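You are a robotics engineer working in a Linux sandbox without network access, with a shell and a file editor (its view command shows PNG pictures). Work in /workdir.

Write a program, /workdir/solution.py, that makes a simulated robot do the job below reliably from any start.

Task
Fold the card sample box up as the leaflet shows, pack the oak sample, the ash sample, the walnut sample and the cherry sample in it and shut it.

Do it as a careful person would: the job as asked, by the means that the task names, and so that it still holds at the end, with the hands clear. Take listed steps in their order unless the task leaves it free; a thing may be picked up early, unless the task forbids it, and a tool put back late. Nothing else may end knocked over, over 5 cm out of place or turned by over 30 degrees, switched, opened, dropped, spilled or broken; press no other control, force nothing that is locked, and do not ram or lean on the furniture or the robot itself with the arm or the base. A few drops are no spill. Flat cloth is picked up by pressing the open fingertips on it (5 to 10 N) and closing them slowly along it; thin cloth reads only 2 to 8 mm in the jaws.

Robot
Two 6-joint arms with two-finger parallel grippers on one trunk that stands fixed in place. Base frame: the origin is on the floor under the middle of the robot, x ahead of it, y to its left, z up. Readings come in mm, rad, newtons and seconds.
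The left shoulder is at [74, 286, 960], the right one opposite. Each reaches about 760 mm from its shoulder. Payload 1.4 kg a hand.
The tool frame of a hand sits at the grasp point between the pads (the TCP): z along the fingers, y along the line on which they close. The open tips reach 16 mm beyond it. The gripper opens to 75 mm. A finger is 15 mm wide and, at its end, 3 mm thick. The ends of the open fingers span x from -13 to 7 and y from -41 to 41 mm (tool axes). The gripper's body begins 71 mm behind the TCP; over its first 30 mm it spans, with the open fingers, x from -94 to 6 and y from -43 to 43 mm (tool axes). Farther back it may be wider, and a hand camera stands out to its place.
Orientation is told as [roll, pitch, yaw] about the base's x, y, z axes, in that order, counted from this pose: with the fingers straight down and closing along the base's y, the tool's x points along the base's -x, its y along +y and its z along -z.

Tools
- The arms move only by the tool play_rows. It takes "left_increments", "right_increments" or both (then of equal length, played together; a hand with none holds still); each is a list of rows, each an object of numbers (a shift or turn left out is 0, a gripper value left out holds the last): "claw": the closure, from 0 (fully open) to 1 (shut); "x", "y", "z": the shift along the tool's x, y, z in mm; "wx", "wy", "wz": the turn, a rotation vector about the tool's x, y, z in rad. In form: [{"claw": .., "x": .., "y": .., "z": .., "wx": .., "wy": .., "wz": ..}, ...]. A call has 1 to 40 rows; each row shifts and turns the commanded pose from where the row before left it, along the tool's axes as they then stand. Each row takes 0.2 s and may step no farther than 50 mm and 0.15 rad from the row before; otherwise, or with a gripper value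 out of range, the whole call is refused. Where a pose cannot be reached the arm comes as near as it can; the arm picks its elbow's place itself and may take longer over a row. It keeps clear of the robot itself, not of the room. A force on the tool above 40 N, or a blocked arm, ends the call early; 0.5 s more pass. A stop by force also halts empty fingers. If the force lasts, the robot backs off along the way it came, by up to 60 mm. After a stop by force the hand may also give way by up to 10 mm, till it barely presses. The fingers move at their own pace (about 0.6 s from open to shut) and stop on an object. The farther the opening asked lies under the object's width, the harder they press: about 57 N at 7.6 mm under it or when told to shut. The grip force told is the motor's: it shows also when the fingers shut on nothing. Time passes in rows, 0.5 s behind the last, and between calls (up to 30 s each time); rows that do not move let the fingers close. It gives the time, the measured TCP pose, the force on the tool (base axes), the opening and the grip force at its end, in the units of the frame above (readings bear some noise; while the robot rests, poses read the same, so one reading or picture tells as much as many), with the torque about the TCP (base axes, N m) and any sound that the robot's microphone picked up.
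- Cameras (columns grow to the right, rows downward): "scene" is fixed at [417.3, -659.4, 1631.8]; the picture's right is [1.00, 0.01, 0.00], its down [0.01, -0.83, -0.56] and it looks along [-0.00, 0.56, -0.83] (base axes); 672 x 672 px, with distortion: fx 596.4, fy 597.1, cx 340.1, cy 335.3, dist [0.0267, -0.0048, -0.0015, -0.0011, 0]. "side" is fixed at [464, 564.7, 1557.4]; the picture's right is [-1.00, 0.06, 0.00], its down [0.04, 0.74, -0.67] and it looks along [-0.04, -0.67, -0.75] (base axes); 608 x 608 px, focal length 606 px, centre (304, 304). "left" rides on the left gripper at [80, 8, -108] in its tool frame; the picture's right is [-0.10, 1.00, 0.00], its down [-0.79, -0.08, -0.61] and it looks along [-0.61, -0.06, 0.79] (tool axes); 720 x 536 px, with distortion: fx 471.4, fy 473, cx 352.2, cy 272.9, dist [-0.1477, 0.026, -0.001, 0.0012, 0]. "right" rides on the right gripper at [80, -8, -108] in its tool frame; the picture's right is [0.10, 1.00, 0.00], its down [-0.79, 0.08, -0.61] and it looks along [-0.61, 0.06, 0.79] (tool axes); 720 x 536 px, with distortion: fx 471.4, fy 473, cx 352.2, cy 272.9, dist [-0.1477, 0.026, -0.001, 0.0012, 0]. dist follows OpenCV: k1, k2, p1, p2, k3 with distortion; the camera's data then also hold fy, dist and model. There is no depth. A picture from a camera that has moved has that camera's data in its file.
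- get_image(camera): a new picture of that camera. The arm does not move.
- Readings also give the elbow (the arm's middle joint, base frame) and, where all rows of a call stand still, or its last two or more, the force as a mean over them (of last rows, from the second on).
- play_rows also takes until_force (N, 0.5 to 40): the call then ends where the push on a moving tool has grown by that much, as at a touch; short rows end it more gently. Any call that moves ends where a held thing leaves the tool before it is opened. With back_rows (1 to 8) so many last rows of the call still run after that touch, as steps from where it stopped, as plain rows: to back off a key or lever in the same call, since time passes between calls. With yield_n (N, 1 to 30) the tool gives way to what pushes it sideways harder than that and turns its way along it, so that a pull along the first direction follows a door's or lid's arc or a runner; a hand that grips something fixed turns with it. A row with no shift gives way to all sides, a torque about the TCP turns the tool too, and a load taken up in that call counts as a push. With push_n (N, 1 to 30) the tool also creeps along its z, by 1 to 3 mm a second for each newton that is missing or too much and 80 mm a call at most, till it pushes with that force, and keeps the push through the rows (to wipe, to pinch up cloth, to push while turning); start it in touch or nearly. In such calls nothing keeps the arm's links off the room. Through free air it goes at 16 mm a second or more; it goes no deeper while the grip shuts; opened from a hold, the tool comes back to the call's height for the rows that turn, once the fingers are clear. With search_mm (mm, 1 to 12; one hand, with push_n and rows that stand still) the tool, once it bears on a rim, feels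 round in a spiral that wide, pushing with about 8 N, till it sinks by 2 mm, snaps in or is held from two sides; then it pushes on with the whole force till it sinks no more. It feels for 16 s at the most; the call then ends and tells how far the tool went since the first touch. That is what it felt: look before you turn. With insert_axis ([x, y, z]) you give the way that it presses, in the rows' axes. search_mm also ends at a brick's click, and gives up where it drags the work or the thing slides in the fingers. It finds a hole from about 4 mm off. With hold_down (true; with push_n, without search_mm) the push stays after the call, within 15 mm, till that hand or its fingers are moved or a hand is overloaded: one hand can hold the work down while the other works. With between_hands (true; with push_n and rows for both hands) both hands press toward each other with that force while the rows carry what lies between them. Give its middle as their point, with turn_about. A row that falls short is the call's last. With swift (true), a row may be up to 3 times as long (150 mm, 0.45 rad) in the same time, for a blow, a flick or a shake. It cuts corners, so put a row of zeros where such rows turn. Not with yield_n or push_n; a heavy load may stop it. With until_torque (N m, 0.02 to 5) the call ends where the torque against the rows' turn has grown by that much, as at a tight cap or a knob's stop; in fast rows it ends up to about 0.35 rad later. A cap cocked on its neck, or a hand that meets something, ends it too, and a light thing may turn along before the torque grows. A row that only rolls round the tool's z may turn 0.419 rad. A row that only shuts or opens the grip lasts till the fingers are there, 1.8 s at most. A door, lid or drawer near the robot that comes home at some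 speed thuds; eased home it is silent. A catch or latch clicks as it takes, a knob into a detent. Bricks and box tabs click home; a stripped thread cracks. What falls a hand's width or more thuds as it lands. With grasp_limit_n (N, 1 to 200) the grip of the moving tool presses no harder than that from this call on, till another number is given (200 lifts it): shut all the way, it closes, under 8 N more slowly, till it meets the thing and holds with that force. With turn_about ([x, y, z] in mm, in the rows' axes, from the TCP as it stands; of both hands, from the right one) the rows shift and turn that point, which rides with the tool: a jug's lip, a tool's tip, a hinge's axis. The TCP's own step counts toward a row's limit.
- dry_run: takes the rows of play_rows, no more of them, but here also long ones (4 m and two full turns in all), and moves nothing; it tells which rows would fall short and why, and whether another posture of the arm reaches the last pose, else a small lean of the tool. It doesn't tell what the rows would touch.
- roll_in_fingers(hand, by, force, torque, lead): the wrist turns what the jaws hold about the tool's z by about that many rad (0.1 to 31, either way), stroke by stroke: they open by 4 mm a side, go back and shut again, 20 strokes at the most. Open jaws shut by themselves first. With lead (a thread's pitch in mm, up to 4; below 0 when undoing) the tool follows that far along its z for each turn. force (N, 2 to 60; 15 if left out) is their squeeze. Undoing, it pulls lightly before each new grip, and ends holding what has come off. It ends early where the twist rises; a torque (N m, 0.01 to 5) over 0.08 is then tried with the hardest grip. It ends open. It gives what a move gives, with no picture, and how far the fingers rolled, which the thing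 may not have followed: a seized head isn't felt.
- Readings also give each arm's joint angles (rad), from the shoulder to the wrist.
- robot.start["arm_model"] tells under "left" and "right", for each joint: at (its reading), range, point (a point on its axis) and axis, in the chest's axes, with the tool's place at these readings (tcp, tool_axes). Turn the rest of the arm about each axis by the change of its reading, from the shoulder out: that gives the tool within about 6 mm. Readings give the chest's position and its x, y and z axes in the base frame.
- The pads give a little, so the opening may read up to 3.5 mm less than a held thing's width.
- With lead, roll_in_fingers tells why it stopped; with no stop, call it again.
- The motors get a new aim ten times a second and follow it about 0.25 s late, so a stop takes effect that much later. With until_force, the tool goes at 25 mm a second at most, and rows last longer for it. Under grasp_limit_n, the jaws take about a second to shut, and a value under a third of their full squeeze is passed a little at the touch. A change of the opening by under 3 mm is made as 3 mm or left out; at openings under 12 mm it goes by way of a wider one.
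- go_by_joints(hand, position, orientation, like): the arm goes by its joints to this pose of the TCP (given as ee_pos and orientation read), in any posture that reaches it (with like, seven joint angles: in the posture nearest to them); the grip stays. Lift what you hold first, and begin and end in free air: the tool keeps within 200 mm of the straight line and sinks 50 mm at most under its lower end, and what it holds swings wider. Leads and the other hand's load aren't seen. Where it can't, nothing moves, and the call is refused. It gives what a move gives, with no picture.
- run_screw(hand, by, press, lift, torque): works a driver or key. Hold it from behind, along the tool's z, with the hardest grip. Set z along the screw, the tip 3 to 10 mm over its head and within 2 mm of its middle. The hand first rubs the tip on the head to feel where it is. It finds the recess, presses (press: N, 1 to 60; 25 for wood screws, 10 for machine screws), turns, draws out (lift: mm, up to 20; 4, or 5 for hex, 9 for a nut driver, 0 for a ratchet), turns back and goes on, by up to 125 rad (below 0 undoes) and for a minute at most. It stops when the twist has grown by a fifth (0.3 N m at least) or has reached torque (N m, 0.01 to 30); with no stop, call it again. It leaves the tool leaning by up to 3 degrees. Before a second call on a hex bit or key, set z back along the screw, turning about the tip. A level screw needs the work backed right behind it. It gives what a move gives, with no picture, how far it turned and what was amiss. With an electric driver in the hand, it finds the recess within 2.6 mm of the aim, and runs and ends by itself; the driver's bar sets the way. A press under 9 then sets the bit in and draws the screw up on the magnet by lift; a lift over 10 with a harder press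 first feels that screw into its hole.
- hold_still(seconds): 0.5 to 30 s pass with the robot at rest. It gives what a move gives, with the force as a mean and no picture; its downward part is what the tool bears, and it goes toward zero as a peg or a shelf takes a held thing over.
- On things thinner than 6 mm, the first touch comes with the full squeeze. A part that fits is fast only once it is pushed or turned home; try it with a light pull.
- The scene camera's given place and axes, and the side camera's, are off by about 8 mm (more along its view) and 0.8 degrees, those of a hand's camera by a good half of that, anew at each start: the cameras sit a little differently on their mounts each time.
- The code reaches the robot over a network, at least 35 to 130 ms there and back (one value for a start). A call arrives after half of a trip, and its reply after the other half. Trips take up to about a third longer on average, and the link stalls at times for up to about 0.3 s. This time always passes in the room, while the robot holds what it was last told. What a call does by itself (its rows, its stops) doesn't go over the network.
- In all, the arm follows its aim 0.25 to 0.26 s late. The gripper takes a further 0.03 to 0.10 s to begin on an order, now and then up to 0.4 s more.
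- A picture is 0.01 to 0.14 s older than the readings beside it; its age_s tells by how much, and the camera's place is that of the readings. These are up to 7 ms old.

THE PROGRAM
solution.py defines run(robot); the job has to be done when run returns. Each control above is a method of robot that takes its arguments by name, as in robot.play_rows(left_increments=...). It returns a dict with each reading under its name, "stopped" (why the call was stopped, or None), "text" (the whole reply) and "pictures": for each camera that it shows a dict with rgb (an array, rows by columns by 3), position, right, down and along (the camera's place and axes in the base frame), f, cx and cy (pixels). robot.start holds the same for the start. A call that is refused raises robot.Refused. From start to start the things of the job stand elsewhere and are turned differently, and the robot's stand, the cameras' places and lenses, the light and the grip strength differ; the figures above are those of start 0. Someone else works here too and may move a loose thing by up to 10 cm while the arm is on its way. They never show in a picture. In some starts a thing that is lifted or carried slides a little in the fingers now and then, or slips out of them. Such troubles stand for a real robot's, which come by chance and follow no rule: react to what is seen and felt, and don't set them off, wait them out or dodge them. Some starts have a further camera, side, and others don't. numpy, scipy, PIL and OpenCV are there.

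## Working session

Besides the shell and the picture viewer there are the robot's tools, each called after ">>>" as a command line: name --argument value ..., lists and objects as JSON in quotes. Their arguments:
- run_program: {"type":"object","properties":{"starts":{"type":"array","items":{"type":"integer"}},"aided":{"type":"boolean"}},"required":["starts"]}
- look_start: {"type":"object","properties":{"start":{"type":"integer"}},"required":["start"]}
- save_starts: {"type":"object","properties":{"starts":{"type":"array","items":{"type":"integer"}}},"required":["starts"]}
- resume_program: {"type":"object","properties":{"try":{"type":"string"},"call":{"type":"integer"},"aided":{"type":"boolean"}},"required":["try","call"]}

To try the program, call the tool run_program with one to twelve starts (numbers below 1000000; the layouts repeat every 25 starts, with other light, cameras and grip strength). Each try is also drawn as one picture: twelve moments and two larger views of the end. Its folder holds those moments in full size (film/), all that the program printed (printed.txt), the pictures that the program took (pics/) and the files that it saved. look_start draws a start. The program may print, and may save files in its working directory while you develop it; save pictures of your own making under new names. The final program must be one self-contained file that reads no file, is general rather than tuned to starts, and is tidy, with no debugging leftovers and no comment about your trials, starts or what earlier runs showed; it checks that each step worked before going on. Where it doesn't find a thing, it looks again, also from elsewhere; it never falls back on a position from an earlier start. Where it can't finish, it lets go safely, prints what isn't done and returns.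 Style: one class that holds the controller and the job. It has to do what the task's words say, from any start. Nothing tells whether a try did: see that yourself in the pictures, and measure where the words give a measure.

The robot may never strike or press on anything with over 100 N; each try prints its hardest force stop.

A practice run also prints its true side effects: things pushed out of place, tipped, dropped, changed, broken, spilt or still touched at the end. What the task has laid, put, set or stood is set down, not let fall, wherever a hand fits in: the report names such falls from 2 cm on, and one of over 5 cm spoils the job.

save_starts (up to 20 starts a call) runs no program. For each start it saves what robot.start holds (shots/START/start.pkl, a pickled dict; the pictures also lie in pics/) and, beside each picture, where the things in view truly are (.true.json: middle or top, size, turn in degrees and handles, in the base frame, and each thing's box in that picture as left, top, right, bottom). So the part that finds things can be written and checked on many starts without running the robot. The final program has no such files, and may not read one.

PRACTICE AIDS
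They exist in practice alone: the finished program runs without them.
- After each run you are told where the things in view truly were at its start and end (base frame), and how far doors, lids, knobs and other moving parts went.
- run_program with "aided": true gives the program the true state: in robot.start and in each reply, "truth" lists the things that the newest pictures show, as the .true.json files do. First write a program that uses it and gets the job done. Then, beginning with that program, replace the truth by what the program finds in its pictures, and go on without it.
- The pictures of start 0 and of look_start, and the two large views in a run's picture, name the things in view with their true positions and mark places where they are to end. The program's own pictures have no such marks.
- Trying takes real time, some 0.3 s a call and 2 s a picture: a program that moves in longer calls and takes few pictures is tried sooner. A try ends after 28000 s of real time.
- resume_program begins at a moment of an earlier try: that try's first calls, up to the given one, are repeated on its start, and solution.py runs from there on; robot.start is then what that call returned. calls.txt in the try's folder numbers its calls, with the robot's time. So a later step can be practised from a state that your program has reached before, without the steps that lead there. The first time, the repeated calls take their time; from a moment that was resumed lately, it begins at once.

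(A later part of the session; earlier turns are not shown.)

```bash
cd /workdir && ls && cat build.sh && wc -l src/*.py && cat src/1_head.py src/2_arm.py
```

```text
__pycache__
build.sh
cal1.py
cal2.py
core.py
dev.py
fake.py
final.py
fit0.py
fit1.py
fk.py
fkall.sh
geo0.py
id1.py
job.py
last.py
lib.py
model.py
mont.py
o1.py
o2.py
o3.py
old
opt.py
pics
reach.py
rect0.py
rect1.py
runs
shots
solution.py
src
start0
t1.py
t2.py
t3.py
t4.py
tr.py
tr.sh
v
wrap.py
cd /workdir && cat src/[0-9]_*.py > final.py
  272 src/1_head.py
  232 src/2_arm.py
  190 src/3_sight.py
   39 src/4_calib.py
   36 src/5_spot.py
  123 src/6_survey.py
  125 src/7_samples.py
  349 src/8_fold.py
   91 src/9_job.py
 1457 total
"""Fold the card sample box, pack the four wood samples in it and shut it.

The flat blank is the yardstick: both arms and all cameras are calibrated against its outline.
It is then slid to a place that both hands reach, and a hinged model of it is fitted to new
pictures after every fold.  Folds are planned in the box frame: origin under the middle of the
base, u across and away from the robot, v toward the lid, z up.  Lengths are mm, forces N, and
fold and lean angles degrees.
"""
import re
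from collections import namedtuple
from types import SimpleNamespace

import cv2
import numpy as np
from scipy.ndimage import gaussian_filter1d, map_coordinates, uniform_filter1d
from scipy.optimize import least_squares, lsq_linear
from scipy.spatial import ConvexHull
from scipy.spatial.transform import Rotation

U, V, UP = np.eye(3)
ZERO = np.zeros(3)
HANDS = ('left', 'right')
TABLE = 740.0

# The arms: moving joints, their stiffness (N m/rad) and friction (rad), and points of the hand.
JOINTS = [0, 1, 3, 4, 5, 6]
STIFFNESS = np.array([80, 80, 80, 10, 10, 10.0])
FRICTION = np.array([5, 15, 8, 11, 11, 10]) * 1e-3
NEUTRAL = np.array([0, 0.7, 1.5, 0.8, 1.57, 0])
FINGERS_DOWN = np.diag([-1.0, 1, -1])
TIP = np.array([0, 0, 16.0])
PALM = np.array([-94, 0, -71.0])
CAMERA = np.array([89, 0, -120.0])
WRIST = np.array([-44, 0, -167.0])
TRUNK_PLATE = (140, 830)

# An arm's errors: joint offsets, sag per N m, shift and turn of its camera and of its base.
ERROR_MEAN = np.r_[np.zeros(6), 0, 0.001, 0.003, 0.009, 0.012, 0.001, np.zeros(12)]
ERROR_SPREAD = np.r_[[0.04] * 6, [0.004] * 6, [4] * 3, [0.01] * 3, [8] * 3, [0.01] * 3]

CARD = 3.0
SAMPLE = np.array([58.0, 44.0, 17.0])
# The samples' label (middle, length, width), and log colours against the table (yellow, warmth, light).
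LABEL = (14, 17, 37)
LABEL_COLOUR = (0.12, -0.27, 0.74)
WOODS = {'oak': (0.2, 0.23, 0.44), 'cherry': (-0.18, 0.48, -0.1),
         'ash': (0.19, -0.09, 0.76), 'walnut': (-0.06, 0.12, -0.29)}
COLOUR_WEIGHTS = np.float32([2, 1.2, 1])
SIDES = {1: 'far', -1: 'near'}

# Where the left hand looks over the table from (x, y, heading of its camera side); the right one mirrors it.
LOOKOUTS = [(300, 420, 180), (330, 230, 150), (300, 540, 200)]

# Stances in the box frame (u, v, z, lean along u, lean along v, heading of the camera side),
# first for the hand at the front of the box, then for the hand at its lid.
WATCH = [(-45, -175, 180, 0, 0.18, 270), (-45, 295, 180, 0, -0.12, 90)]
SIGHTS = [
    [(60, -130, 50, -0.2, 0.3, 270), (-30, -150, 50, 0.4, -0.3, 210), (-50, -20, 70, -0.4, 0.5, 180),
     (10, 30, 100, 0.4, -0.3, 210), (-80, -40, 50, 0.4, 0.3, 90), (-110, -180, 100, 0.4, 0.3, 270),
     (-20, -200, 50, -0.3, 0.5, 210), (-80, 30, 100, -0.3, -0.3, 120), (10, -170, 70, -0.4, 0.4, 270)],
    [(60, 190, 50, -0.1, -0.5, 120), (-30, 280, 50, 0.3, 0.3, 150), (10, 60, 70, -0.3, -0.2, 240),
     (-90, 150, 50, 0.4, -0.5, 210), (-40, 310, 50, -0.4, -0.3, 180), (20, 280, 100, 0.4, -0.5, 90),
     (-70, 60, 100, 0.4, 0.3, 120), (70, 280, 50, -0.4, -0.5, 120), (-60, 310, 70, -0.2, 0.3, 90)]]

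# The edges that get folded: a point of the hinge, the way to the edge and its length, the camera side.
Flap = namedtuple('Flap', 'hinge outward length side')
FLAPS = {'far side': Flap((91.6, -20), U, 47.8, V), 'near side': Flap((-91.6, -26), -U, 47.8, -V),
         'far wing': Flap((87, 211), U, 40, V), 'near wing': Flap((-87, 211), -U, 40, V),
         'inner wall': Flap((0, -128), -V, 49.4, -U), 'flap': Flap((0, 267.6), V, 40.7, -U)}
ROLL = ['front wall', 'wall top', 'inner wall']
EAR_LEANS = {'far back ear': (0.1, -0.13, 213), 'near back ear': (0, -0.27, 207),
             'far front ear': (0.05, 0.05, 150), 'near front ear': (0, 0.05, 125)}

# Points to slide the box by, the best first, again for the front hand and for the other.
PINS = [[('inner wall', u, -152) for u in (0, 60, -60)] + [('base', u, -40) for u in (0, 30, -30)],
        [('flap', u, 285) for u in (0, 55, -55)] + [('lid', u, v) for v in (240, 195, 150) for u in (0, 40, -40)]]

Panel = namedtuple('Panel', 'parent pivot axis outline')
Way = namedtuple('Way', 'pose gap force at free', defaults=(None, ZERO, TIP, ()))
Way.__doc__ = """A true pose of the TCP, the jaw opening, and the force to apply at the tool point `at`.
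Along the directions in `free` the force counts and the place does not."""


def blank_panels():
    """The panels of the blank, parents first, each with its hinge and its outline when flat."""
    def across(half):
        return half + [(-u, v) for u, v in reversed(half)]

    panels = {'base': Panel(None, (0, 0), U, across([(91.6, -76.6), (91.6, 76.6)]))}
    for name, parent, hinge, half in [
            ('front wall', 'base', -76.6, [(91.5, -124.5), (91.5, -76.6)]),
            ('wall top', 'front wall', -124.5, [(88.6, -131.4), (88.6, -124.5)]),
            ('inner wall', 'wall top', -131.4, [(32, -177.4), (34, -180.3), (66, -180.3), (68, -177.4),
                                                (85.7, -177.4), (88.6, -131.4)]),
            ('back wall', 'base', 76.6, [(91.5, 76.6), (91.5, 124.5)]),
            ('lid', 'back wall', 124.5, [(87, 124.5), (87, 267.6)]),
            ('flap', 'lid', 267.6, [(82.5, 267.6), (70.3, 308.3)])]:
        panels[name] = Panel(parent, (0, hinge), np.sign(hinge) * U, across(half))
    for sign, side in SIDES.items():
        for name, parent, pivot, axis, outline in [
                ('side', 'base', (91.6 * sign, 0), -sign * V,
                 [(91.6, -73.2), (139.4, -73.2), (139.4, 73.2), (91.6, 73.2)]),
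                ('front ear', side + ' side', (0, -73.2), -U,
                 [(94.8, -73.2), (94.8, -133.1), (128, -133.1), (137.6, -112.5), (137.6, -73.2)]),
                ('back ear', side + ' side', (0, 73.2), U,
                 [(94.8, 73.2), (137.6, 73.2), (137.6, 108.5), (128.3, 129), (94.8, 129)]),
                ('wing', 'lid', (87 * sign, 0), -sign * V,
                 [(87, 130), (101, 135.6), (112, 148), (120, 161.5), (127, 176), (127, 246), (87, 262)])]:
            panels[f'{side} {name}'] = Panel(parent, pivot, axis, [(sign * u, v) for u, v in outline[::sign]])
    return panels


PANELS = blank_panels()
HINGES = list(PANELS)[1:]


def sin(degrees):
    return np.sin(np.radians(degrees))


def cos(degrees):
    return np.cos(np.radians(degrees))


def size(vector):
    return np.linalg.norm(vector, axis=-1)


def unit(vector):
    return np.asarray(vector) / (size(vector)[..., None] + 1e-12)


def heading(degrees):
    return np.array([cos(degrees), sin(degrees), 0])


def rotation(vector):
    return cv2.Rodrigues(np.asarray(vector, float))[0]


def turn_of(matrix):
    return Rotation.from_matrix(matrix).as_rotvec()


def frame(axes=np.eye(3), origin=ZERO):
    matrix = np.eye(4)
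    matrix[:3, :3], matrix[:3, 3] = axes, origin
    return matrix


def frame_of(axes, origin):
    """The nearest rigid frame to three rounded axes."""
    left, _, right = np.linalg.svd(np.array(axes).T)
    return frame(left @ right, origin)


def nudge(six):
    return frame(rotation(six[3:]), six[:3])


def difference(first, second):
    """Shift and turn from one frame to another, in the axes of the first."""
    change = invert(first) @ second
    return np.r_[change[:3, 3], turn_of(change[:3, :3])]


def invert(pose):
    return frame(pose[:3, :3].T, -pose[:3, :3].T @ pose[:3, 3])


def carry(pose, points):
    return np.asarray(points, float) @ pose[:3, :3].T + pose[:3, 3]


def hinge_turn(point, axis, angle):
    turn = rotation(axis * angle)
    return frame(turn, point - turn @ point)


def tool_pose(point, along, camera_side, at=TIP):
    """The pose with the tool point `at` on `point` and the fingers pointing `along`."""
    z = unit(along)
    x = unit(camera_side - z * (z @ camera_side))
    axes = np.c_[x, np.cross(z, x), z]
    return frame(axes, point - axes @ at)


def thickness(depth):
    """How thick a finger is at this distance from its tip."""
    return np.interp(depth, [0, 26, 50, 63], [2.4, 7, 16.5, 22])


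FINGER_EDGES = np.array([(x, y * thickness(depth), TIP[2] - depth) for depth in np.arange(0, 51, 2.5)
                         for x in (6.5, -5 - 0.93 * depth) for y in (1, -1)])


def panel_frames(angles):
    """Where the hinge angles put each panel, in the box frame."""
    frames = {'base': np.eye(4)}
    for name in HINGES:
        parent, pivot, axis, _ = PANELS[name]
        frames[name] = frames[parent] @ hinge_turn(np.r_[pivot, CARD / 2], axis, np.radians(angles.get(name, 0)))
    return frames


def slab(outline):
    """A panel's corners, its bounding planes, and points along its rim with their outward normals."""
    outline = np.array(outline, float)
    corners = np.array([(u, v, z) for u, v in outline for z in (0, CARD)])
    points, normals = [], []
    for start, end in zip(outline, np.roll(outline, -1, 0)):
        length, along = size(end - start), unit(end - start)
        count = int(length / 5) if length > 8 else 0
        points += [np.r_[start + along * length * (i + 0.5) / count, 0] for i in range(count)]
        normals += [(along[1], -along[0], 0)] * count
    planes = np.unique(ConvexHull(corners).equations.round(5), axis=0)
    return SimpleNamespace(corners=corners, planes=planes, points=np.array(points), normals=np.array(normals))


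SLABS = {name: slab(panel.outline) for name, panel in PANELS.items()}


def blend(first, second, part):
    turn = rotation(part * turn_of(first.pose[:3, :3].T @ second.pose[:3, :3]))
    origin, force, at = (a + (b - a) * part for a, b in (
        (first.pose[:3, 3], second.pose[:3, 3]), (first.force, second.force), (first.at, second.at)))
    return Way(frame(first.pose[:3, :3] @ turn, origin), second.gap, force, at, second.free)


def raised(way, height=0):
    """The same way point higher up and without its force."""
    return Way(frame(origin=height * UP) @ way.pose, way.gap, at=way.at)


def tip_of(way):
    return carry(way.pose, TIP)


def at_least(way, level):
    """The same way point with its tip no lower than this level."""
    return raised(way, max(0, level - tip_of(way)[2]))


def wrap(degrees):
    return (degrees + 180) % 360 - 180


class BoxPacker:
    """The controller of both arms, the sight of the cameras, and the job itself."""

    def __init__(self, robot):
        self.robot = robot
        self.troubles = (RuntimeError, robot.Refused)
        self.reading = robot.start
        self.arms = {hand: self.read_arm(hand) for hand in HANDS}
        for hand in HANDS:
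            self.resync(hand)
        self.fixed_cameras = {name: np.eye(4) for name in robot.start['pictures'] if name not in HANDS}
        self.table_colour = {}
        self.sightings = []
        self.mirror = 1
        self.front, self.rear = HANDS
        self.place = self.home = np.zeros(3)
        self.angles = dict.fromkeys(HINGES, 0.0)
        self.locked = set()
        self.table_edge = 0.0
        self.holder = self.held = None
        self.way_back = {}
        self.samples = {}
        self.packed = set()
        self.doing = 'looking for the box'

    # ------------------------------------------------------------------ the arms

    def read_arm(self, hand):
        start = self.robot.start
        model = start['arm_model'][hand]
        chest = frame_of(start['chest axes'], start['chest position'])
        return SimpleNamespace(
            zero=np.array(model['at'])[JOINTS], limits=np.array(model['range'])[JOINTS].T,
            points=carry(chest, model['point'])[JOINTS], axes=unit(model['axis'])[JOINTS] @ chest[:3, :3].T,
            tool=chest @ frame_of(model['tool_axes'], model['tcp']), error=ERROR_MEAN.copy())

    def chain(self, hand, joints):
        """The tool's pose, and a point and the direction of each joint's axis."""
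        arm, pose, points, axes = self.arms[hand], np.eye(4), [], []
        for point, axis, angle in zip(arm.points, arm.axes, joints - arm.zero):
            points.append(carry(pose, point))
            axes.append(pose[:3, :3] @ axis)
            pose = pose @ hinge_turn(point, axis, angle)
        return pose @ arm.tool, np.array(points), np.array(axes)

    def jacobian(self, hand, joints, at=ZERO):
        pose, points, axes = self.chain(hand, joints)
        return pose, np.r_[np.cross(axes, carry(pose, at) - points).T, axes.T]

    def gravity(self, hand, joints):
        """The torque of the arm's own weight about each joint."""
        pose, points, axes = self.chain(hand, joints)
        centres = np.r_[(points[1:4] + points[2:5]) / 2, [points[4], carry(pose, [-40, 0, -100])]]
        weights = -9.81e-3 * np.outer([1.2, 0.9, 0.45, 0.4, 0.7], UP)
        moments = np.cross(centres - points[:, None], weights) @ axes[..., None]
        return np.triu(moments[..., 0], -1).sum(1)

    def read_pose(self, hand):
        turn = Rotation.from_euler('xyz', self.reading[hand + '_orientation']).as_matrix()
        return frame(turn @ FINGERS_DOWN, self.reading[hand + '_ee_pos'])

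    def read_joints(self, hand):
        """The joint readings, sharpened by the finer reading of the tool's place."""
        joints = np.array(self.reading[hand + '_joint angles'])[JOINTS]
        pose, jacobian = self.jacobian(hand, joints)
        shift, miss = jacobian[:3], self.reading[hand + '_ee_pos'] - pose[:3, 3]
        return joints + shift.T @ np.linalg.solve(shift @ shift.T + 1e4 * np.eye(3), miss)

    def read_gap(self, hand):
        return self.reading[hand + '_finger_gap']

    def corrected(self, hand, joints, torque, error):
        """Where the tool truly is at these joint readings, under these torques."""
        return nudge(error[18:]) @ self.chain(hand, joints + error[:6] + error[6:12] * torque)[0]

    def true_pose(self, hand):
        arm, joints = self.arms[hand], self.read_joints(hand)
        lag = arm.sent_joints - joints
        load = STIFFNESS * (lag - np.clip(lag, -FRICTION, FRICTION))
        return self.corrected(hand, joints, self.gravity(hand, joints) - 0.7 * load, arm.error)

    def solve(self, hand, way, seed=NEUTRAL, slack=35):
        """Joint readings and torques for a way point.  At a joint's limit the tool leans instead."""
        arm = self.arms[hand]
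        goal = invert(nudge(arm.error[18:])) @ way.pose
        low = arm.limits[0] + [0.1, 0.1, 0.45, 0.1, 0.15, 0.1] + arm.error[:6]
        high = arm.limits[1] - [0.1, 0.1, 0.1, 0.08, 0.15, 0.1] + arm.error[:6]
        joints, weights = np.clip(seed + arm.error[:6], low, high), np.array([1, 1, 1, 25, 25, 25])
        for stride in 0.25 * 0.94 ** np.arange(100):
            pose, jacobian = self.jacobian(hand, joints, way.at)
            miss = np.r_[carry(goal, way.at) - carry(pose, way.at), turn_of(goal[:3, :3] @ pose[:3, :3].T)]
            step = lsq_linear(np.r_[jacobian * weights[:, None], 2 * np.eye(6)], np.r_[miss * weights, np.zeros(6)],
                              (low - joints, high - joints), method='bvls').x
            joints = joints + step / max(1, abs(step).max() / stride)
            if abs(step).max() < 1e-4:
                break
        if size(miss[:3]) > 2 or np.degrees(size(miss[3:])) > slack:
            raise RuntimeError(f'a pose is out of reach of the {hand} hand')
        torque = jacobian[:3].T @ way.force / 1000
        return joints - arm.error[:6] - arm.error[6:12] * (self.gravity(hand, joints) - 0.7 * torque), torque

    def reaches(self, hand, way, slack=3):
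        """Whether the hand can take this pose, with its camera and wrist clear of trunk and table."""
        for point, radius in ((CAMERA, 20), (WRIST, 62)):
            x, _, z = carry(way.pose, point)
            if size(np.maximum(np.subtract((x, z), TRUNK_PLATE), 0)) < radius + 42 or z < TABLE + radius + 4:
                return False
        try:
            self.solve(hand, way, slack=slack)
        except RuntimeError:
            return False
        return True

    def resync(self, hand):
        """Plan on from where the hand is; after a stop the robot does the same."""
        arm = self.arms[hand]
        arm.sent_pose = self.read_pose(hand)
        arm.sent_joints = arm.wanted = self.read_joints(hand)
        arm.way, arm.extra, arm.rubbing = Way(self.true_pose(hand)), np.zeros(3), np.zeros(6)

    def anchor(self, hand):
        """In free air, give the hand an absolute command for the relative rows to start from."""
        pose, joints = self.read_pose(hand), self.read_joints(hand)
        self.reading = self.robot.go_by_joints(
            hand=hand, position=list(pose[:3, 3]), orientation=list(self.reading[hand + '_orientation']),
            like=list(self.reading[hand + '_joint angles']))
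        self.resync(hand)
        self.arms[hand].sent_pose, self.arms[hand].sent_joints = pose, joints

    def aim(self, ways):
        """Joint commands that lead the soft joints by their friction and by the wanted force."""
        aims = {}
        for hand, way in ways.items():
            arm = self.arms[hand]
            joints, torque = self.solve(hand, way._replace(force=way.force + arm.extra), arm.wanted)
            arm.rubbing = np.clip(arm.rubbing + (joints - arm.wanted) / 0.003, -1, 1)
            arm.wanted, arm.way = joints, way
            lead = torque / STIFFNESS
            lead /= max(1, abs(lead).max() / 0.29)
            command = joints + lead + FRICTION * arm.rubbing
            aims[hand] = np.clip(command, arm.limits[0] + 0.01, arm.limits[1] - 0.01), way.gap
        return aims

    def rows_to(self, aims):
        """The rows that take each hand's command to its aim."""
        steps = [difference(self.arms[hand].sent_pose, self.chain(hand, joints)[0])
                 for hand, (joints, _) in aims.items()]
        count = max(int(max(size(step[:3]) / 45, size(step[3:]) / 0.135)) + 1 for step in steps)
        rows = {hand: [] for hand in aims}
        for hand, (goal, gap) in aims.items():
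            arm = self.arms[hand]
            for joints in np.linspace(arm.sent_joints, goal, count + 1)[1:]:
                pose = self.chain(hand, joints)[0]
                row = dict(zip(('x', 'y', 'z', 'wx', 'wy', 'wz'), difference(arm.sent_pose, pose).round(6).tolist()))
                if gap is not None:
                    row['claw'] = float(np.clip(1 - gap / 75, 0, 1))
                rows[hand].append(row)
                arm.sent_pose, arm.sent_joints = pose, joints
        return rows

    def send(self, plan, **options):
        """Play a list of aims.  Card that slides out of the jaws is no reason to stop; all else is."""
        done = 0
        while done < len(plan):
            rows, origins = {hand: [] for hand in plan[0]}, []
            while done < len(plan) and len(origins) < 32:
                for hand, more in self.rows_to(plan[done]).items():
                    rows[hand] += more
                origins += [done] * len(more)
                done += 1
            self.reading = self.robot.play_rows(**{hand + '_increments': rows[hand] for hand in rows}, **options)
            stopped = self.reading['stopped'] or next((key for key in self.reading if 'out of reach' in key), '')
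            if 'left the tool' in stopped:
                done = origins[int(re.search(r'row (\d+)', stopped).group(1)) - 1]
                for hand in rows:
                    arm = self.arms[hand]
                    arm.sent_pose, arm.sent_joints = self.read_pose(hand), self.read_joints(hand)
            elif stopped:
                raise RuntimeError(stopped)

    def path(self, ways, step, turn, force_step):
        """Straight, even steps of all the hands through their lists of way points."""
        ways = {hand: way if isinstance(way, list) else [way] for hand, way in ways.items()}
        starts = {hand: self.arms[hand].way for hand in ways}
        for index in range(max(map(len, ways.values()))):
            goals = {hand: way[min(index, len(way) - 1)] for hand, way in ways.items()}
            count = 1
            for hand, goal in goals.items():
                change = difference(starts[hand].pose, goal.pose)
                count = max(count, size(change[:3]) / step, size(change[3:]) / turn,
                            size(goal.force - starts[hand].force) / force_step)
            for part in np.linspace(0, 1, int(np.ceil(count - 1e-6)) + 1)[1:]:
                yield {hand: blend(starts[hand], goal, part) for hand, goal in goals.items()}
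            starts = goals

    def move(self, ways, step=25, turn=0.1, **options):
        """Go through the way points without looking at the readings on the way."""
        for hand in ways:
            arm = self.arms[hand]
            arm.way, arm.extra = arm.way._replace(force=arm.way.force + arm.extra), np.zeros(3)
        self.send([self.aim(ways) for ways in self.path(ways, step, turn, 4)], **options)

    def travel(self, hand, way):
        """Go to a hover pose by the joints, so that the wrist takes the short way, and over the box, not through it."""
        arm, corners = self.arms[hand], self.corners()

        def lifted(way, level=TABLE):
            below = corners[size(corners[:, :2] - tip_of(way)[:2]) < 120, 2].max(initial=TABLE + SAMPLE[2])
            return at_least(way, max(level, below + 35))

        first, last = lifted(arm.way), lifted(way)
        start, goal = self.solve(hand, first, arm.wanted)[0], self.solve(hand, last)[0]
        count = int((abs(goal - start) / [1, 1, 1, 2, 2, 2]).max() / 0.06) + 2
        levels = np.linspace(tip_of(first)[2], tip_of(last)[2], count)
        route = [lifted(Way(self.corrected(hand, joints, self.gravity(hand, joints), arm.error), way.gap), level)
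                 for joints, level in zip(np.linspace(start, goal, count), levels)]
        self.move({hand: [first] + route[1:-1] + [last, way]}, step=45, turn=0.2)

    def correct(self, hand, limit):
        """Add to the hand's force what it takes to bring its working point home; tell the miss."""
        arm = self.arms[hand]
        miss = carry(arm.way.pose, arm.way.at) - carry(self.true_pose(hand), arm.way.at)
        lever = self.jacobian(hand, self.read_joints(hand), arm.way.at)[1][:3] / 1000
        held = np.eye(3) - sum(np.outer(direction, direction) for direction in arm.way.free)
        force = held @ (arm.extra + 0.7 * np.linalg.solve(lever / STIFFNESS @ lever.T, held @ miss / 1000))
        arm.extra = force / max(1, size(force) / limit)
        return size(held @ miss)

    def servo(self, ways, step=6, settle=3, limit=10, blind=None):
        """Go through the way points in short calls, correcting all hands but `blind` after each."""
        def advance(goals):
            self.send([self.aim(goals)])
            return max(self.correct(hand, limit) for hand in goals if hand != blind)

        for goals in self.path(ways, step, 0.06, 6):
            miss = advance(goals)
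        for _ in range(settle):
            if miss > 1.5:
                miss = advance(goals)

    def back_off(self):
        """After a stop: put a carried sample back, ease the jaws, draw the fingers out and lift both hands."""
        for hand in HANDS:
            self.resync(hand)
        for hand in sorted(HANDS, key=lambda hand: hand == self.holder):
            way_back = self.way_back.pop(hand, None)
            if way_back and self.read_gap(hand) > 30:
                self.travel(hand, raised(way_back, 30))
                self.servo({hand: way_back})
            way, gap = self.arms[hand].way, self.read_gap(hand)
            if tip_of(way)[2] < TABLE + 170:
                eased = way._replace(gap=min(75, gap + 14) if gap > 2 else 0)
                drawn = eased._replace(pose=way.pose @ frame(origin=-50 * UP))
                self.move({hand: [eased] * 3 + [drawn, raised(drawn, 50)]}, grasp_limit_n=200)
        self.holder = None
        for hand in HANDS:
            self.anchor(hand)
```

```bash
cd /workdir && cat src/8_fold.py src/9_job.py
```

```text
    # ------------------------------------------------------------------ sliding the box

    def toward_home(self, part):
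        change = self.home - self.place
        return self.place + part * np.r_[change[:2], wrap(change[2])]

    def fingertip(self, hand, point, force=ZERO, free=()):
        """The shut fingers on a point of the base frame, leaning outward as far as the reach demands."""
        outward = (point - self.arms[hand].points[0]) * (1, 1, 0)
        lean = np.clip((size(outward) - 370) / 4.5, 0, 40)
        return Way(tool_pose(point, unit(outward) * sin(lean) - UP * cos(lean), -outward), 0, force, TIP, free)

    def pin_point(self, hand, panel_points):
        """The first of these points that lies flat on the table and within reach, here and at the working place."""
        frames = panel_frames(self.angles)
        for name, u, v in panel_points:
            ends = [carry(self.box_frame(place), (u, v, CARD)) for place in (self.place, self.home)]
            if frames[name][2, 2] > cos(5) and all(
                    end[0] > self.table_edge + 25 and self.reaches(hand, self.fingertip(hand, end)) for end in ends):
                return np.array([u, v, CARD])
        raise RuntimeError(f'the {hand} hand cannot pin the box')

    def slide(self, _):
        """Pin the box near both ends with the fingertips and draw it toward its working place."""
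        points = {self.front: self.pin_point(self.front, PINS[0]), self.rear: self.pin_point(self.rear, PINS[1])}

        def pin(hand, part, height=0, push=0, pull=0):
            start, point, end = (carry(self.box_frame(self.toward_home(share)), points[hand]) for share in (0, part, 1))
            return self.fingertip(hand, point + height * UP, pull * unit(end - start) - push * UP, [UP] if push else [])

        for hand in points:
            self.travel(hand, pin(hand, 0, 70))
        self.move({hand: pin(hand, 0, 8) for hand in points})
        self.servo({hand: pin(hand, 0, 0, 10) for hand in points}, settle=0)
        self.servo({hand: [pin(hand, part, 0, 10, 4) for part in np.linspace(0, 1, 4)] for hand in points}, step=10)
        self.move({hand: [pin(hand, 1, 0, 10), pin(hand, 1), pin(hand, 1, 70)] for hand in points}, step=15)
        self.place = self.toward_home(1)

    def bring_home(self, tolerance):
        """Slide the box to its working place if it is off by more than this (x, y, heading)."""
        def there():
            return (abs(self.toward_home(1) - self.place) < tolerance).all()

        doing = self.doing
        self.step('sliding the box to its working place', there, self.slide, self.look, tries=7)
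        self.doing = doing

    # ------------------------------------------------------------------ folding

    def hold(self, hand, stance, force):
        """Pin the box to the table with the shut fingers at (u, v, lean along u, lean along v, camera side)."""
        def pin(height, push=0):
            return self.stance(*stance[:2], CARD + height, *stance[2:], gap=0, force=-push * UP, free=[UP] if push else [])

        self.travel(hand, pin(80))
        self.move({hand: pin(8)})
        self.move({hand: pin(0, force)}, step=4)
        way = pin(0, force)
        way.pose[:3, 3] += carry(self.true_pose(hand), TIP) - tip_of(way)
        self.holder, self.held = hand, way
        self.arms[hand].way = way

    def let_go(self, hand):
        """Take the working hand away, and then the one that holds the box."""
        self.retire(hand)
        self.move({self.holder: [raised(self.held), raised(self.held, 80)]})
        self.holder = None

    def push(self, hand, ways, **options):
        """Work along the way points while the holding hand leans against the push."""
        counter = [self.held._replace(force=self.held.force - 0.8 * way.force * (1, 1, 0)) for way in ways]
        self.servo({hand: ways, self.holder: counter}, blind=self.holder, **options)

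    def pinch(self, hand, name, top):
        """Break a crease with one hand: one tip bears on the card behind it, the other pad lifts the edge."""
        hinge, outward, length, side = FLAPS[name]
        behind = 67 - length

        def jaws(angle, gap=None, push=0, order=None, height=0, share=1):
            span = np.array([behind + length * cos(angle), length * sin(angle) - CARD])
            way = self.way(np.r_[hinge, CARD + height] - behind * outward, outward * span[1] - UP * span[0], side,
                           gap or size(span), pad=-outward)
            return Way(way.pose, order, -push * UP, way.at * (1, share, 1))

        self.travel(hand, jaws(0, 75, 0, 75, 60))
        self.move({hand: jaws(0, 75, 0, 75, 8)}, grasp_limit_n=200)
        self.move({hand: jaws(0, 75, 10, share=0)}, step=4)
        self.move({hand: jaws(0, 75, 27, share=0.65)})
        self.move({hand: [jaws(0, None, 27, 0, share=0.65)] * 6}, grasp_limit_n=16)
        for angle in np.linspace(0, top, top // 7 + 1)[1:]:
            self.move({hand: jaws(angle, None, 27)}, turn=0.025)
        self.move({hand: [jaws(top, None, 27, 75)] + [jaws(top, 75, 27, 75)] * 2
                   + [jaws(top, 75, 0, 75), jaws(top, 75, 0, 75, 30), jaws(0, 75, 0, 75, 90)]})

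    def fold(self, hand, name, along, top, tilt=0, overlap=10, last_force=8):
        """Take a raised edge on the outer pad of the open jaws and push it over to the angle `top`."""
        hinge, outward, length, side = FLAPS[name]
        hinge = np.r_[hinge, CARD / 2] + along * V

        def radial(angle):
            return outward * cos(angle) + UP * sin(angle)

        def pad(point, angle, force=ZERO):
            lean, down = np.interp(angle, [20, 90], [tilt / 3, tilt]), radial(-95.5)
            return self.way(np.r_[point[:2], max(point[2], 3)], down * cos(lean) - side * sin(lean),
                            side * cos(lean) + down * sin(lean), 75, force, outward)

        def on_edge(angle, clearance=0):
            return hinge + length * radial(angle) - 1.5 * radial(angle + 90) - overlap * UP + clearance * outward

        def on_face(angle, clearance):
            return hinge + (length - overlap) * radial(angle) - clearance * radial(angle + 90)

        def pushing(angle):
            if angle < 83:
                lift, inward = np.interp(angle, [20, 45], [1.5, 0]), np.interp(angle, [30, 60], [5, 3.5])
                return pad(on_edge(angle), angle, lift * UP - inward * outward)
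            force = np.interp(angle, [135, 150], [3.5, last_force]) * radial(angle + 90)
            return pad(on_face(angle, np.interp(angle, [100, 170], [1.5, 2])), angle, force)

        start = np.clip(self.angles[name] - 4, 16, 80)
        self.travel(hand, raised(pad(on_edge(start, 9), start), 40))
        self.move({hand: raised(pad(on_edge(start, 9), start), 8)})
        self.servo({hand: pad(on_edge(start, 8), start)})
        self.push(hand, [pushing(angle) for angle in np.linspace(start, top, int((top - start) / 8) + 1)], step=9)
        back = [pad(on_face(angle, 4), 90) for angle in np.linspace(top - 20, min(105, 0.57 * top + 12), 3)]
        clear = pad(hinge + outward * (22 + max(0, length * cos(top / 2) - 10)) + UP * (length - 6), 90)
        self.move({hand: back + [clear, raised(clear, 25)]})
        self.let_go(hand)

    def touch(self, name, angles, point, lean, force=0, clearance=0):
        """The shut fingers against the outer face of a panel, their tip at this point of it."""
        panel = panel_frames(angles)[name]
        way = self.stance(*carry(panel, (*point, 0)), *lean, gap=0, force=force * panel[:3, 2])
        panel = self.box_frame() @ panel
        edges = carry(invert(panel) @ way.pose, FINGER_EDGES)
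        outline = np.float32(PANELS[name].outline)
        facing = [cv2.pointPolygonTest(outline, (float(u), float(v)), True) > -1 for u, v, _ in edges]
        way.pose[:3, 3] -= (edges[facing, 2].max() + clearance) * panel[:3, 2]
        return way

    def fold_side(self, sign, top):
        self.hold(self.rear, (-42, 20, 0.12, -0.92, 135) if sign > 0 else (20, 55, 0.29, -0.7, 198), 19)
        self.fold(self.front, SIDES[sign] + ' side', 0 if sign > 0 else -6, top, -29 * sign)

    def hold_for_ears(self, end):
        """Hold the base from the other end; give the hand that works at this one."""
        if end == 'back':
            self.hold(self.front, (-10, -46, 0.16, 0.43, 226), 12)
            return self.rear
        self.hold(self.rear, (4, 42, 0.11, -0.45, 172), 12)
        return self.front

    def fold_ear(self, sign, end, top):
        side, ear = f'{SIDES[sign]} side', f'{SIDES[sign]} {end} ear'
        point, start = (119 * sign, 113 if end == 'back' else -113), min(self.angles[ear], 75)

        def finger(angle, force=0, clearance=0):
            angles = {side: np.interp(angle, [110, 150], [self.angles[side], min(self.angles[side], 79)]), ear: angle}
            return self.touch(ear, angles, point, EAR_LEANS[ear], force, clearance)

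        hand, first = self.hold_for_ears(end), finger(start - 8, 0, 4)
        self.travel(hand, raised(first, 60))
        self.move({hand: raised(first, 25)})
        self.servo({hand: first}, step=13)
        angles = np.linspace(start + 5, top, int((top - start) / 14) + 1)
        self.push(hand, [finger(angle, min(1, (angle - start) / 30)) for angle in angles], step=12)
        last = finger(65, 0, 4)
        self.move({hand: [finger(angle, 0, 2) for angle in np.linspace(top - 20, 70, 4)] + [last, raised(last, 55)]})
        self.let_go(hand)

    def right_side(self, sign, top):
        """Push a side that the ears have tilted outward upright again."""
        side, start = SIDES[sign] + ' side', self.angles[SIDES[sign] + ' side']

        def finger(angle, force=0):
            return self.touch(side, {side: angle}, (124 * sign, -45), EAR_LEANS[SIDES[sign] + ' front ear'], force)

        hand = self.hold_for_ears('front')
        self.travel(hand, raised(finger(start - 14), 55))
        self.move({hand: finger(start - 14)})
        self.push(hand, [finger(start), finger(top, 2)])
        self.move({hand: [finger(75), raised(finger(75), 55)]})
        self.let_go(hand)

    def rolled(self):
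        return sum(self.angles[name] for name in ROLL)

    def roll_angles(self, total, totals, walls):
        """How a total bend is shared by the front wall, its top and the inner wall."""
        wall = np.interp(total, totals, walls)
        top = max(self.angles['wall top'], np.interp(total, [22, 56, 160, 210, 240], [0, 7, 9, 16, 22]))
        return dict(zip(ROLL, (wall, top, total - wall - top)))

    def hook(self, u, angles, lean, gap, force):
        """The open jaws astride the front wall, the inner tip on the inner wall."""
        panel = panel_frames(angles)['inner wall']
        return self.way(carry(panel, (u, -162, 0)), V * sin(lean) - UP * cos(lean), -U, gap, force * panel[:3, 2], V)

    def raise_front(self, _):
        """Get under the inner wall's edge and carry it up and over; the front wall rises behind it."""
        def angles(total):
            return self.roll_angles(total, [22, 65, 108, 155, 180], [0, 22, 58, 87, 91])

        hand, lean = self.front, V * sin(40) - UP * cos(40)
        _, v, z = carry(panel_frames(self.angles)['inner wall'], (0, -177.4, 0))
        outside, under = (self.way((0, v + shift, max(4, z - 14)), lean, gap=0) for shift in (-10, 3))
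        lifting = [self.touch('inner wall', angles(total), (0, -167), (0, np.interp(total, [60, 110], [0.84, 0.58]), 180), 1.5)
                   for total in (45, 60, 75, 90, 100) if total > self.rolled()]
        rolling = [self.hook(0, angles(total), np.interp(total, [110, 180, 210, 240], [30, 27, 15, 0]),
                             np.interp(total, [100, 120, 180, 210, 240], [20, 46, 44, 39, 28]), 2)
                   for total in range(110, 221, 10)]
        self.hold(self.rear, (-10, 50, 0.11, -0.6, 172), 14)
        self.travel(hand, raised(outside, 70))
        self.move({hand: raised(outside, 12)}, grasp_limit_n=200)
        self.servo({hand: outside})
        self.push(hand, [under] + [at_least(way, TABLE + 4)._replace(force=way.force) for way in lifting] + rolling,
                  step=12, settle=0, limit=6)
        self.move({hand: [raised(way) for way in rolling[:-8:-2]] + [raised(rolling[-7], 50)]})
        self.let_go(hand)

    def lock_front(self, attempt):
        """Roll the inner wall in, lay the palm on the fold, and work the jaws until the tabs drop into their slots."""
        hand, u, start, wall = self.front, -68, min(self.rolled(), 160), min(self.angles['front wall'], 80)

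        def hooking(total, force=0):
            angles = self.roll_angles(total, [start - 14, start, 180, 210], [wall - 13, wall, 86, 89])
            lean, panels = np.interp(total, [180, 210, 240], [30, 17, 3]), panel_frames(angles)
            span = carry(panels['inner wall'], (u, -163, 0)) - carry(panels['front wall'], (u, -100, -1))
            normal = panels['front wall'][:3, 2]
            gap = np.clip(span @ normal / ((V * cos(lean) + UP * sin(lean)) @ normal), 12, 69)
            return self.hook(u, angles, lean, gap + np.interp(total, [150, 180], [6, 0]), force)

        def palm(tilt, v, z, gap, push=0):
            way = self.way((u, v, z), -UP * cos(tilt) - U * sin(tilt), gap=gap)
            return Way(way.pose, gap, -push * UP, PALM, [UP]) if push else way

        self.hold(self.rear, (-10, 50, 0.11, -0.6, 172), 14)
        self.travel(hand, raised(hooking(start - 14), 40))
        self.move({hand: hooking(start - 14)}, grasp_limit_n=200)
        self.push(hand, [hooking(total, np.interp(total, [130, 180], [1, 4])) for total in np.linspace(start - 4, 230, 11)],
                  step=12, settle=0, limit=6)
        self.push(hand, [palm(12, -67, 30, 26), palm(22, -67, 28, 26), palm(29, -67, 26, 26)], limit=6)
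        self.move({hand: [palm(29, -67, 25, 26, 24)] * 2})
        for gap in (16, 7, 14, 18) + (5, 15) * (4 + attempt) + (3,):
            self.move({hand: [palm(29, -73.2 + (gap - 9) / 3.5, 24, gap, 24)] * 4})
        self.move({hand: [palm(29, -73, 24, 40, 24)] * 3 + [palm(29, -73, 26, 40), palm(20, -73, 80, 40)]})
        self.let_go(hand)

    def fold_wing(self, sign, top):
        self.hold(self.front, (-33, 147, 0.17, 0.4, 137) if sign > 0 else (45, 172, 0.35, 0.71, 189), 21)
        self.fold(self.rear, SIDES[sign] + ' wing', 24, top, 29, 8, 4)

    def fold_flap(self, top):
        self.hold(self.front, (0, 20, 0.1, 0.3, 180), 17)
        self.fold(self.rear, 'flap', 0, top, 0, 8)

    def break_back(self, attempt):
        """Take the flap in the jaws and swing the lid up, pulling it straight, so that only the back wall's crease gives."""
        hand, top = self.rear, 60 + 4 * attempt

        def jaws(angle, gap=None, force=0, out=13):
            flap = np.interp(angle, [0, 60], [self.angles['flap'] + 3, 35])
            panel, radial = panel_frames({'back wall': angle, 'flap': flap})['flap'], V * cos(angle) + UP * sin(angle)
            return self.way(carry(panel, (0, 267.6 + out, CARD / 2)), -panel[:3, 1], gap=gap,
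                            force=force * (1.5 * radial + np.cross(U, radial)), free=[radial] if force else [])

        self.hold(self.front, (0, 14, 0.1, 0.53, 180), 14)
        self.travel(hand, jaws(0, 26, 0, 85))
        self.move({hand: jaws(0, 26, 0, 50)})
        self.servo({hand: jaws(0, 26)}, step=13)
        self.move({hand: [jaws(0, 0)] * 4}, grasp_limit_n=12)
        self.push(hand, [jaws(angle, None, 1) for angle in np.linspace(6, top, 8)], step=16, settle=0, limit=4)
        self.move({hand: [jaws(angle) for angle in (50, 40, 30, 20)] + [jaws(20, 30)] * 3 + [jaws(20, 30, 0, 70)]})
        self.let_go(hand)

    def raise_back(self, attempt):
        """Push the lid up from under the flap's fold until the back wall stands, and ease it back."""
        hand, start, top = self.rear, max(6, self.angles['back wall'] - 4), 94 + 3 * attempt

        def finger(angle, force=0):
            lean = np.interp(angle, [20, 60], [45, 35])
            fold = carry(panel_frames({'back wall': angle, 'lid': self.angles['lid']})['lid'], (0, 268.5, 0))
            return self.finger_back(fold, -lean, 15, force * (UP * sin(lean) - V * cos(lean)), -1)

        self.hold(self.front, (0, 14, 0.1, 0.53, 180), 14)
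        self.travel(hand, self.shifted(finger(start), 35, 110))
        self.move({hand: self.shifted(finger(start), 25, 12)}, grasp_limit_n=200)
        self.servo({hand: self.shifted(finger(start), 8, 0)}, step=13)
        self.push(hand, [finger(angle, 0.8) for angle in np.linspace(start, top, 11)], step=18, settle=0, limit=4)
        last = finger(30)
        self.move({hand: [finger(angle) for angle in range(80, 29, -10)] + [self.shifted(last, 25, 0), self.shifted(last, 35, 90)]})
        self.let_go(hand)

    # ------------------------------------------------------------------ shutting

    def finger_back(self, point, lean, depth, force=ZERO, facing=1):
        """The shut fingers leaning along v, their back (toward the lid or away) on this point, `depth` from the tip."""
        way = self.way(point, V * sin(lean) - UP * cos(lean), gap=0, force=force)
        at = TIP + (0, facing * np.sign(way.pose[:3, 1] @ heading(self.place[2])) * thickness(depth), -depth)
        return way._replace(pose=way.pose @ frame(origin=TIP - at), at=at)

    def on_lid(self, total, force=0, forward=0):
        """The open jaws behind the lid: one finger's back pushes it, the other keeps the back wall from leaning out."""
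        wall = min(90, total - self.angles['lid'])
        lean = np.interp(total - wall, [0, 68, 90], [35, 32, 26])
        reach = np.interp(total, [30, 60, 90, 120, 135, 158, 180], [128, 118, 105, 90, 78, 58, 60])
        lid = self.posed(self.place, {'back wall': wall, 'lid': total - wall})['lid']
        pose, toward_lid = self.way(ZERO, -V * sin(lean) - UP * cos(lean)).pose, heading(self.place[2])
        depths = np.arange(64.0)
        back = TIP - np.outer(depths, UP) - np.outer(33 + thickness(depths), V) * np.sign(pose[:3, 1] @ toward_lid)
        pose[:3, 3] += carry(lid, (0, 124.5 + reach, 0)) - carry(pose, back[0])
        local = carry(invert(lid) @ pose, back)
        contact = np.argmax(np.where(local[:, 1] < 268.5, local[:, 2], -99))
        pose[:3, 3] -= local[contact, 2] * lid[:3, 2]
        return Way(pose, 66, force * lid[:3, 2] - forward * toward_lid, back[contact])

    def shut(self, _):
        """Lower the lid against a stop, bend the flap in by its edge, guide it past the front wall and press."""
        front, rear, start = self.front, self.rear, self.angles['back wall'] + self.angles['lid'] - 5

        def stop(v, z):
            return self.way((0, v, z), (0, 1, -1), gap=0)

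        def on_flap(angle, force=0, clearance=0):
            edge = carry(panel_frames({'back wall': 90, 'lid': 68, 'flap': angle})['flap'], (0, 308.3, 0))
            return self.finger_back(edge - clearance * V, np.interp(angle, [70, 110], [6, 24]), 11,
                                    force * (V - UP * np.interp(angle, [50, 90], [0.35, 0])))

        self.travel(front, stop(-101, 90))
        self.move({front: stop(-86, 30)}, grasp_limit_n=200)
        self.servo({front: stop(-80, 30)})
        self.travel(rear, self.shifted(self.on_lid(start), 90, 80))
        self.move({rear: [self.shifted(self.on_lid(start), distance, 0) for distance in (70, 15)]}, grasp_limit_n=200)
        self.servo({rear: [self.on_lid(total, 1) for total in np.linspace(start, 158, 10)]}, step=16, settle=0, limit=4)
        self.move({front: [stop(-125, 35), on_flap(50, 0, 30), on_flap(50, 0, 12)]})
        self.servo({front: on_flap(50, 0, 7)})
        bends = [(50, 1), (60, 2), (72, 2.5), (85, 3), (100, 3), (112, 3)]
        self.servo({front: [on_flap(*bend) for bend in bends], rear: [self.on_lid(158, 1.5, force) for _, force in bends]},
                   step=5, settle=0, limit=4)
        self.servo({front: self.finger_back((0, -57, 51), 28, 0, 3 * V),
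                    rear: [self.on_lid(total, force, 3) for total, force in ((162, 5), (166, 7), (170, 8))]},
                   step=3, settle=0, limit=4)
        self.move({front: [self.finger_back((0, v, z), 30, 0) for v, z in ((-70, 60), (-100, 75), (-160, 120))],
                   rear: self.on_lid(170, 5)})
        self.servo({rear: [self.on_lid(175, 7), self.on_lid(180, 10)]}, settle=0, limit=4)
        self.move({rear: [self.on_lid(180, 18)] * 2})
        self.move({rear: [self.shifted(self.on_lid(180), *shift) for shift in ((0, 0), (8, 10), (30, 90))]})

    # ------------------------------------------------------------------ the job

    def step(self, doing, done, act, check, tries=4):
        """Act and check, until the pictures show that it is done."""
        self.doing = doing
        for attempt in range(tries):
            if done():
                return
            try:
                act(attempt)
            except self.troubles as trouble:
                print(f'Stopped while {doing}: {trouble}')
                self.back_off()
            check()
        if not done():
            raise RuntimeError(f'{tries} tries did not do it')

    def bend(self, doing, hinges, goal, act, tolerance=(14, 30, 6)):
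        """A step of folding, with the box at its working place: these hinges must stay bent this far in all."""
        def fold(attempt):
            if self.angles['back wall'] < 5:
                self.bring_home(tolerance)
            act(attempt)

        self.step(doing, lambda: sum(self.angles[name] for name in hinges) >= goal, fold, lambda: self.look(hinges))

    def crease(self):
        for name, top, goal in (('far side', 48, 8), ('near side', 43, 8), ('inner wall', 64, 11),
                                ('far wing', 50, 9), ('near wing', 50, 9), ('flap', 50, 9)):
            hand = self.front if FLAPS[name].hinge[1] < 0 else self.rear
            self.bend(f'creasing the {name}', [name], goal, lambda _: self.pinch(hand, name, top),
                      (7, 20, 2.5) if 'near' in name else (14, 30, 6))

    def fold_tray(self):
        for sign, side in SIDES.items():
            self.bend(f'folding the {side} side up', [side + ' side'], 80,
                      lambda attempt: self.fold_side(sign, 155 + 4 * attempt))
        for end, goal in (('back', 78), ('front', 80)):
            for sign, side in SIDES.items():
                self.bend(f'folding the {side} {end} ear in', [f'{side} {end} ear'], goal,
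                          lambda attempt: self.fold_ear(sign, end, 158 + 4 * attempt))
        self.right_sides()
        self.bend('raising the front wall', ROLL, 105, self.raise_front)
        self.right_sides()
        self.bend('rolling the inner wall in', ROLL, 262, self.lock_front)

    def right_sides(self):
        for sign, side in SIDES.items():
            self.bend(f'setting the {side} side upright', [side + ' side'], 83,
                      lambda attempt: self.right_side(sign, 97 + 6 * attempt))

    def fold_lid(self):
        for sign, side in SIDES.items():
            self.bend(f'folding the {side} wing', [side + ' wing'], 90,
                      lambda attempt: self.fold_wing(sign, 166 + 2 * attempt))
        self.bend('folding the flap', ['flap'], 48, lambda attempt: self.fold_flap(110 + 8 * attempt))
        self.bend('creasing the back wall', ['back wall'], 5, self.break_back)
        self.bend('raising the back wall', ['back wall'], 25, self.raise_back)

    def work(self):
        self.survey()
        for wood in WOODS:
            self.make_room(wood)
        self.bring_home((10, 15, 4))
        self.sight_blank(9, 0)
        self.crease()
        self.fold_tray()
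        self.fold_lid()
        hands = {wood: self.hand_for(wood) for wood in WOODS}
        for hand in (self.front, self.rear):
            for wood, u in zip((wood for wood in WOODS if hands[wood] == hand), (38, -38)):
                self.pack(hand, wood, u)
        self.bend('shutting the box', ['back wall', 'lid'], 174, self.shut)

    def finish(self):
        """Do the job; where it cannot be done, let go and say so."""
        try:
            self.work()
        except self.troubles as trouble:
            print(f'Not finished: gave up while {self.doing} ({trouble}); this and the later steps are not done.')
            try:
                self.back_off()
            except self.troubles as further:
                print(f'The hands could not be lifted clear: {further}')
        else:
            print('The box is folded, packed and shut.')


def run(robot):
    BoxPacker(robot).finish()
```

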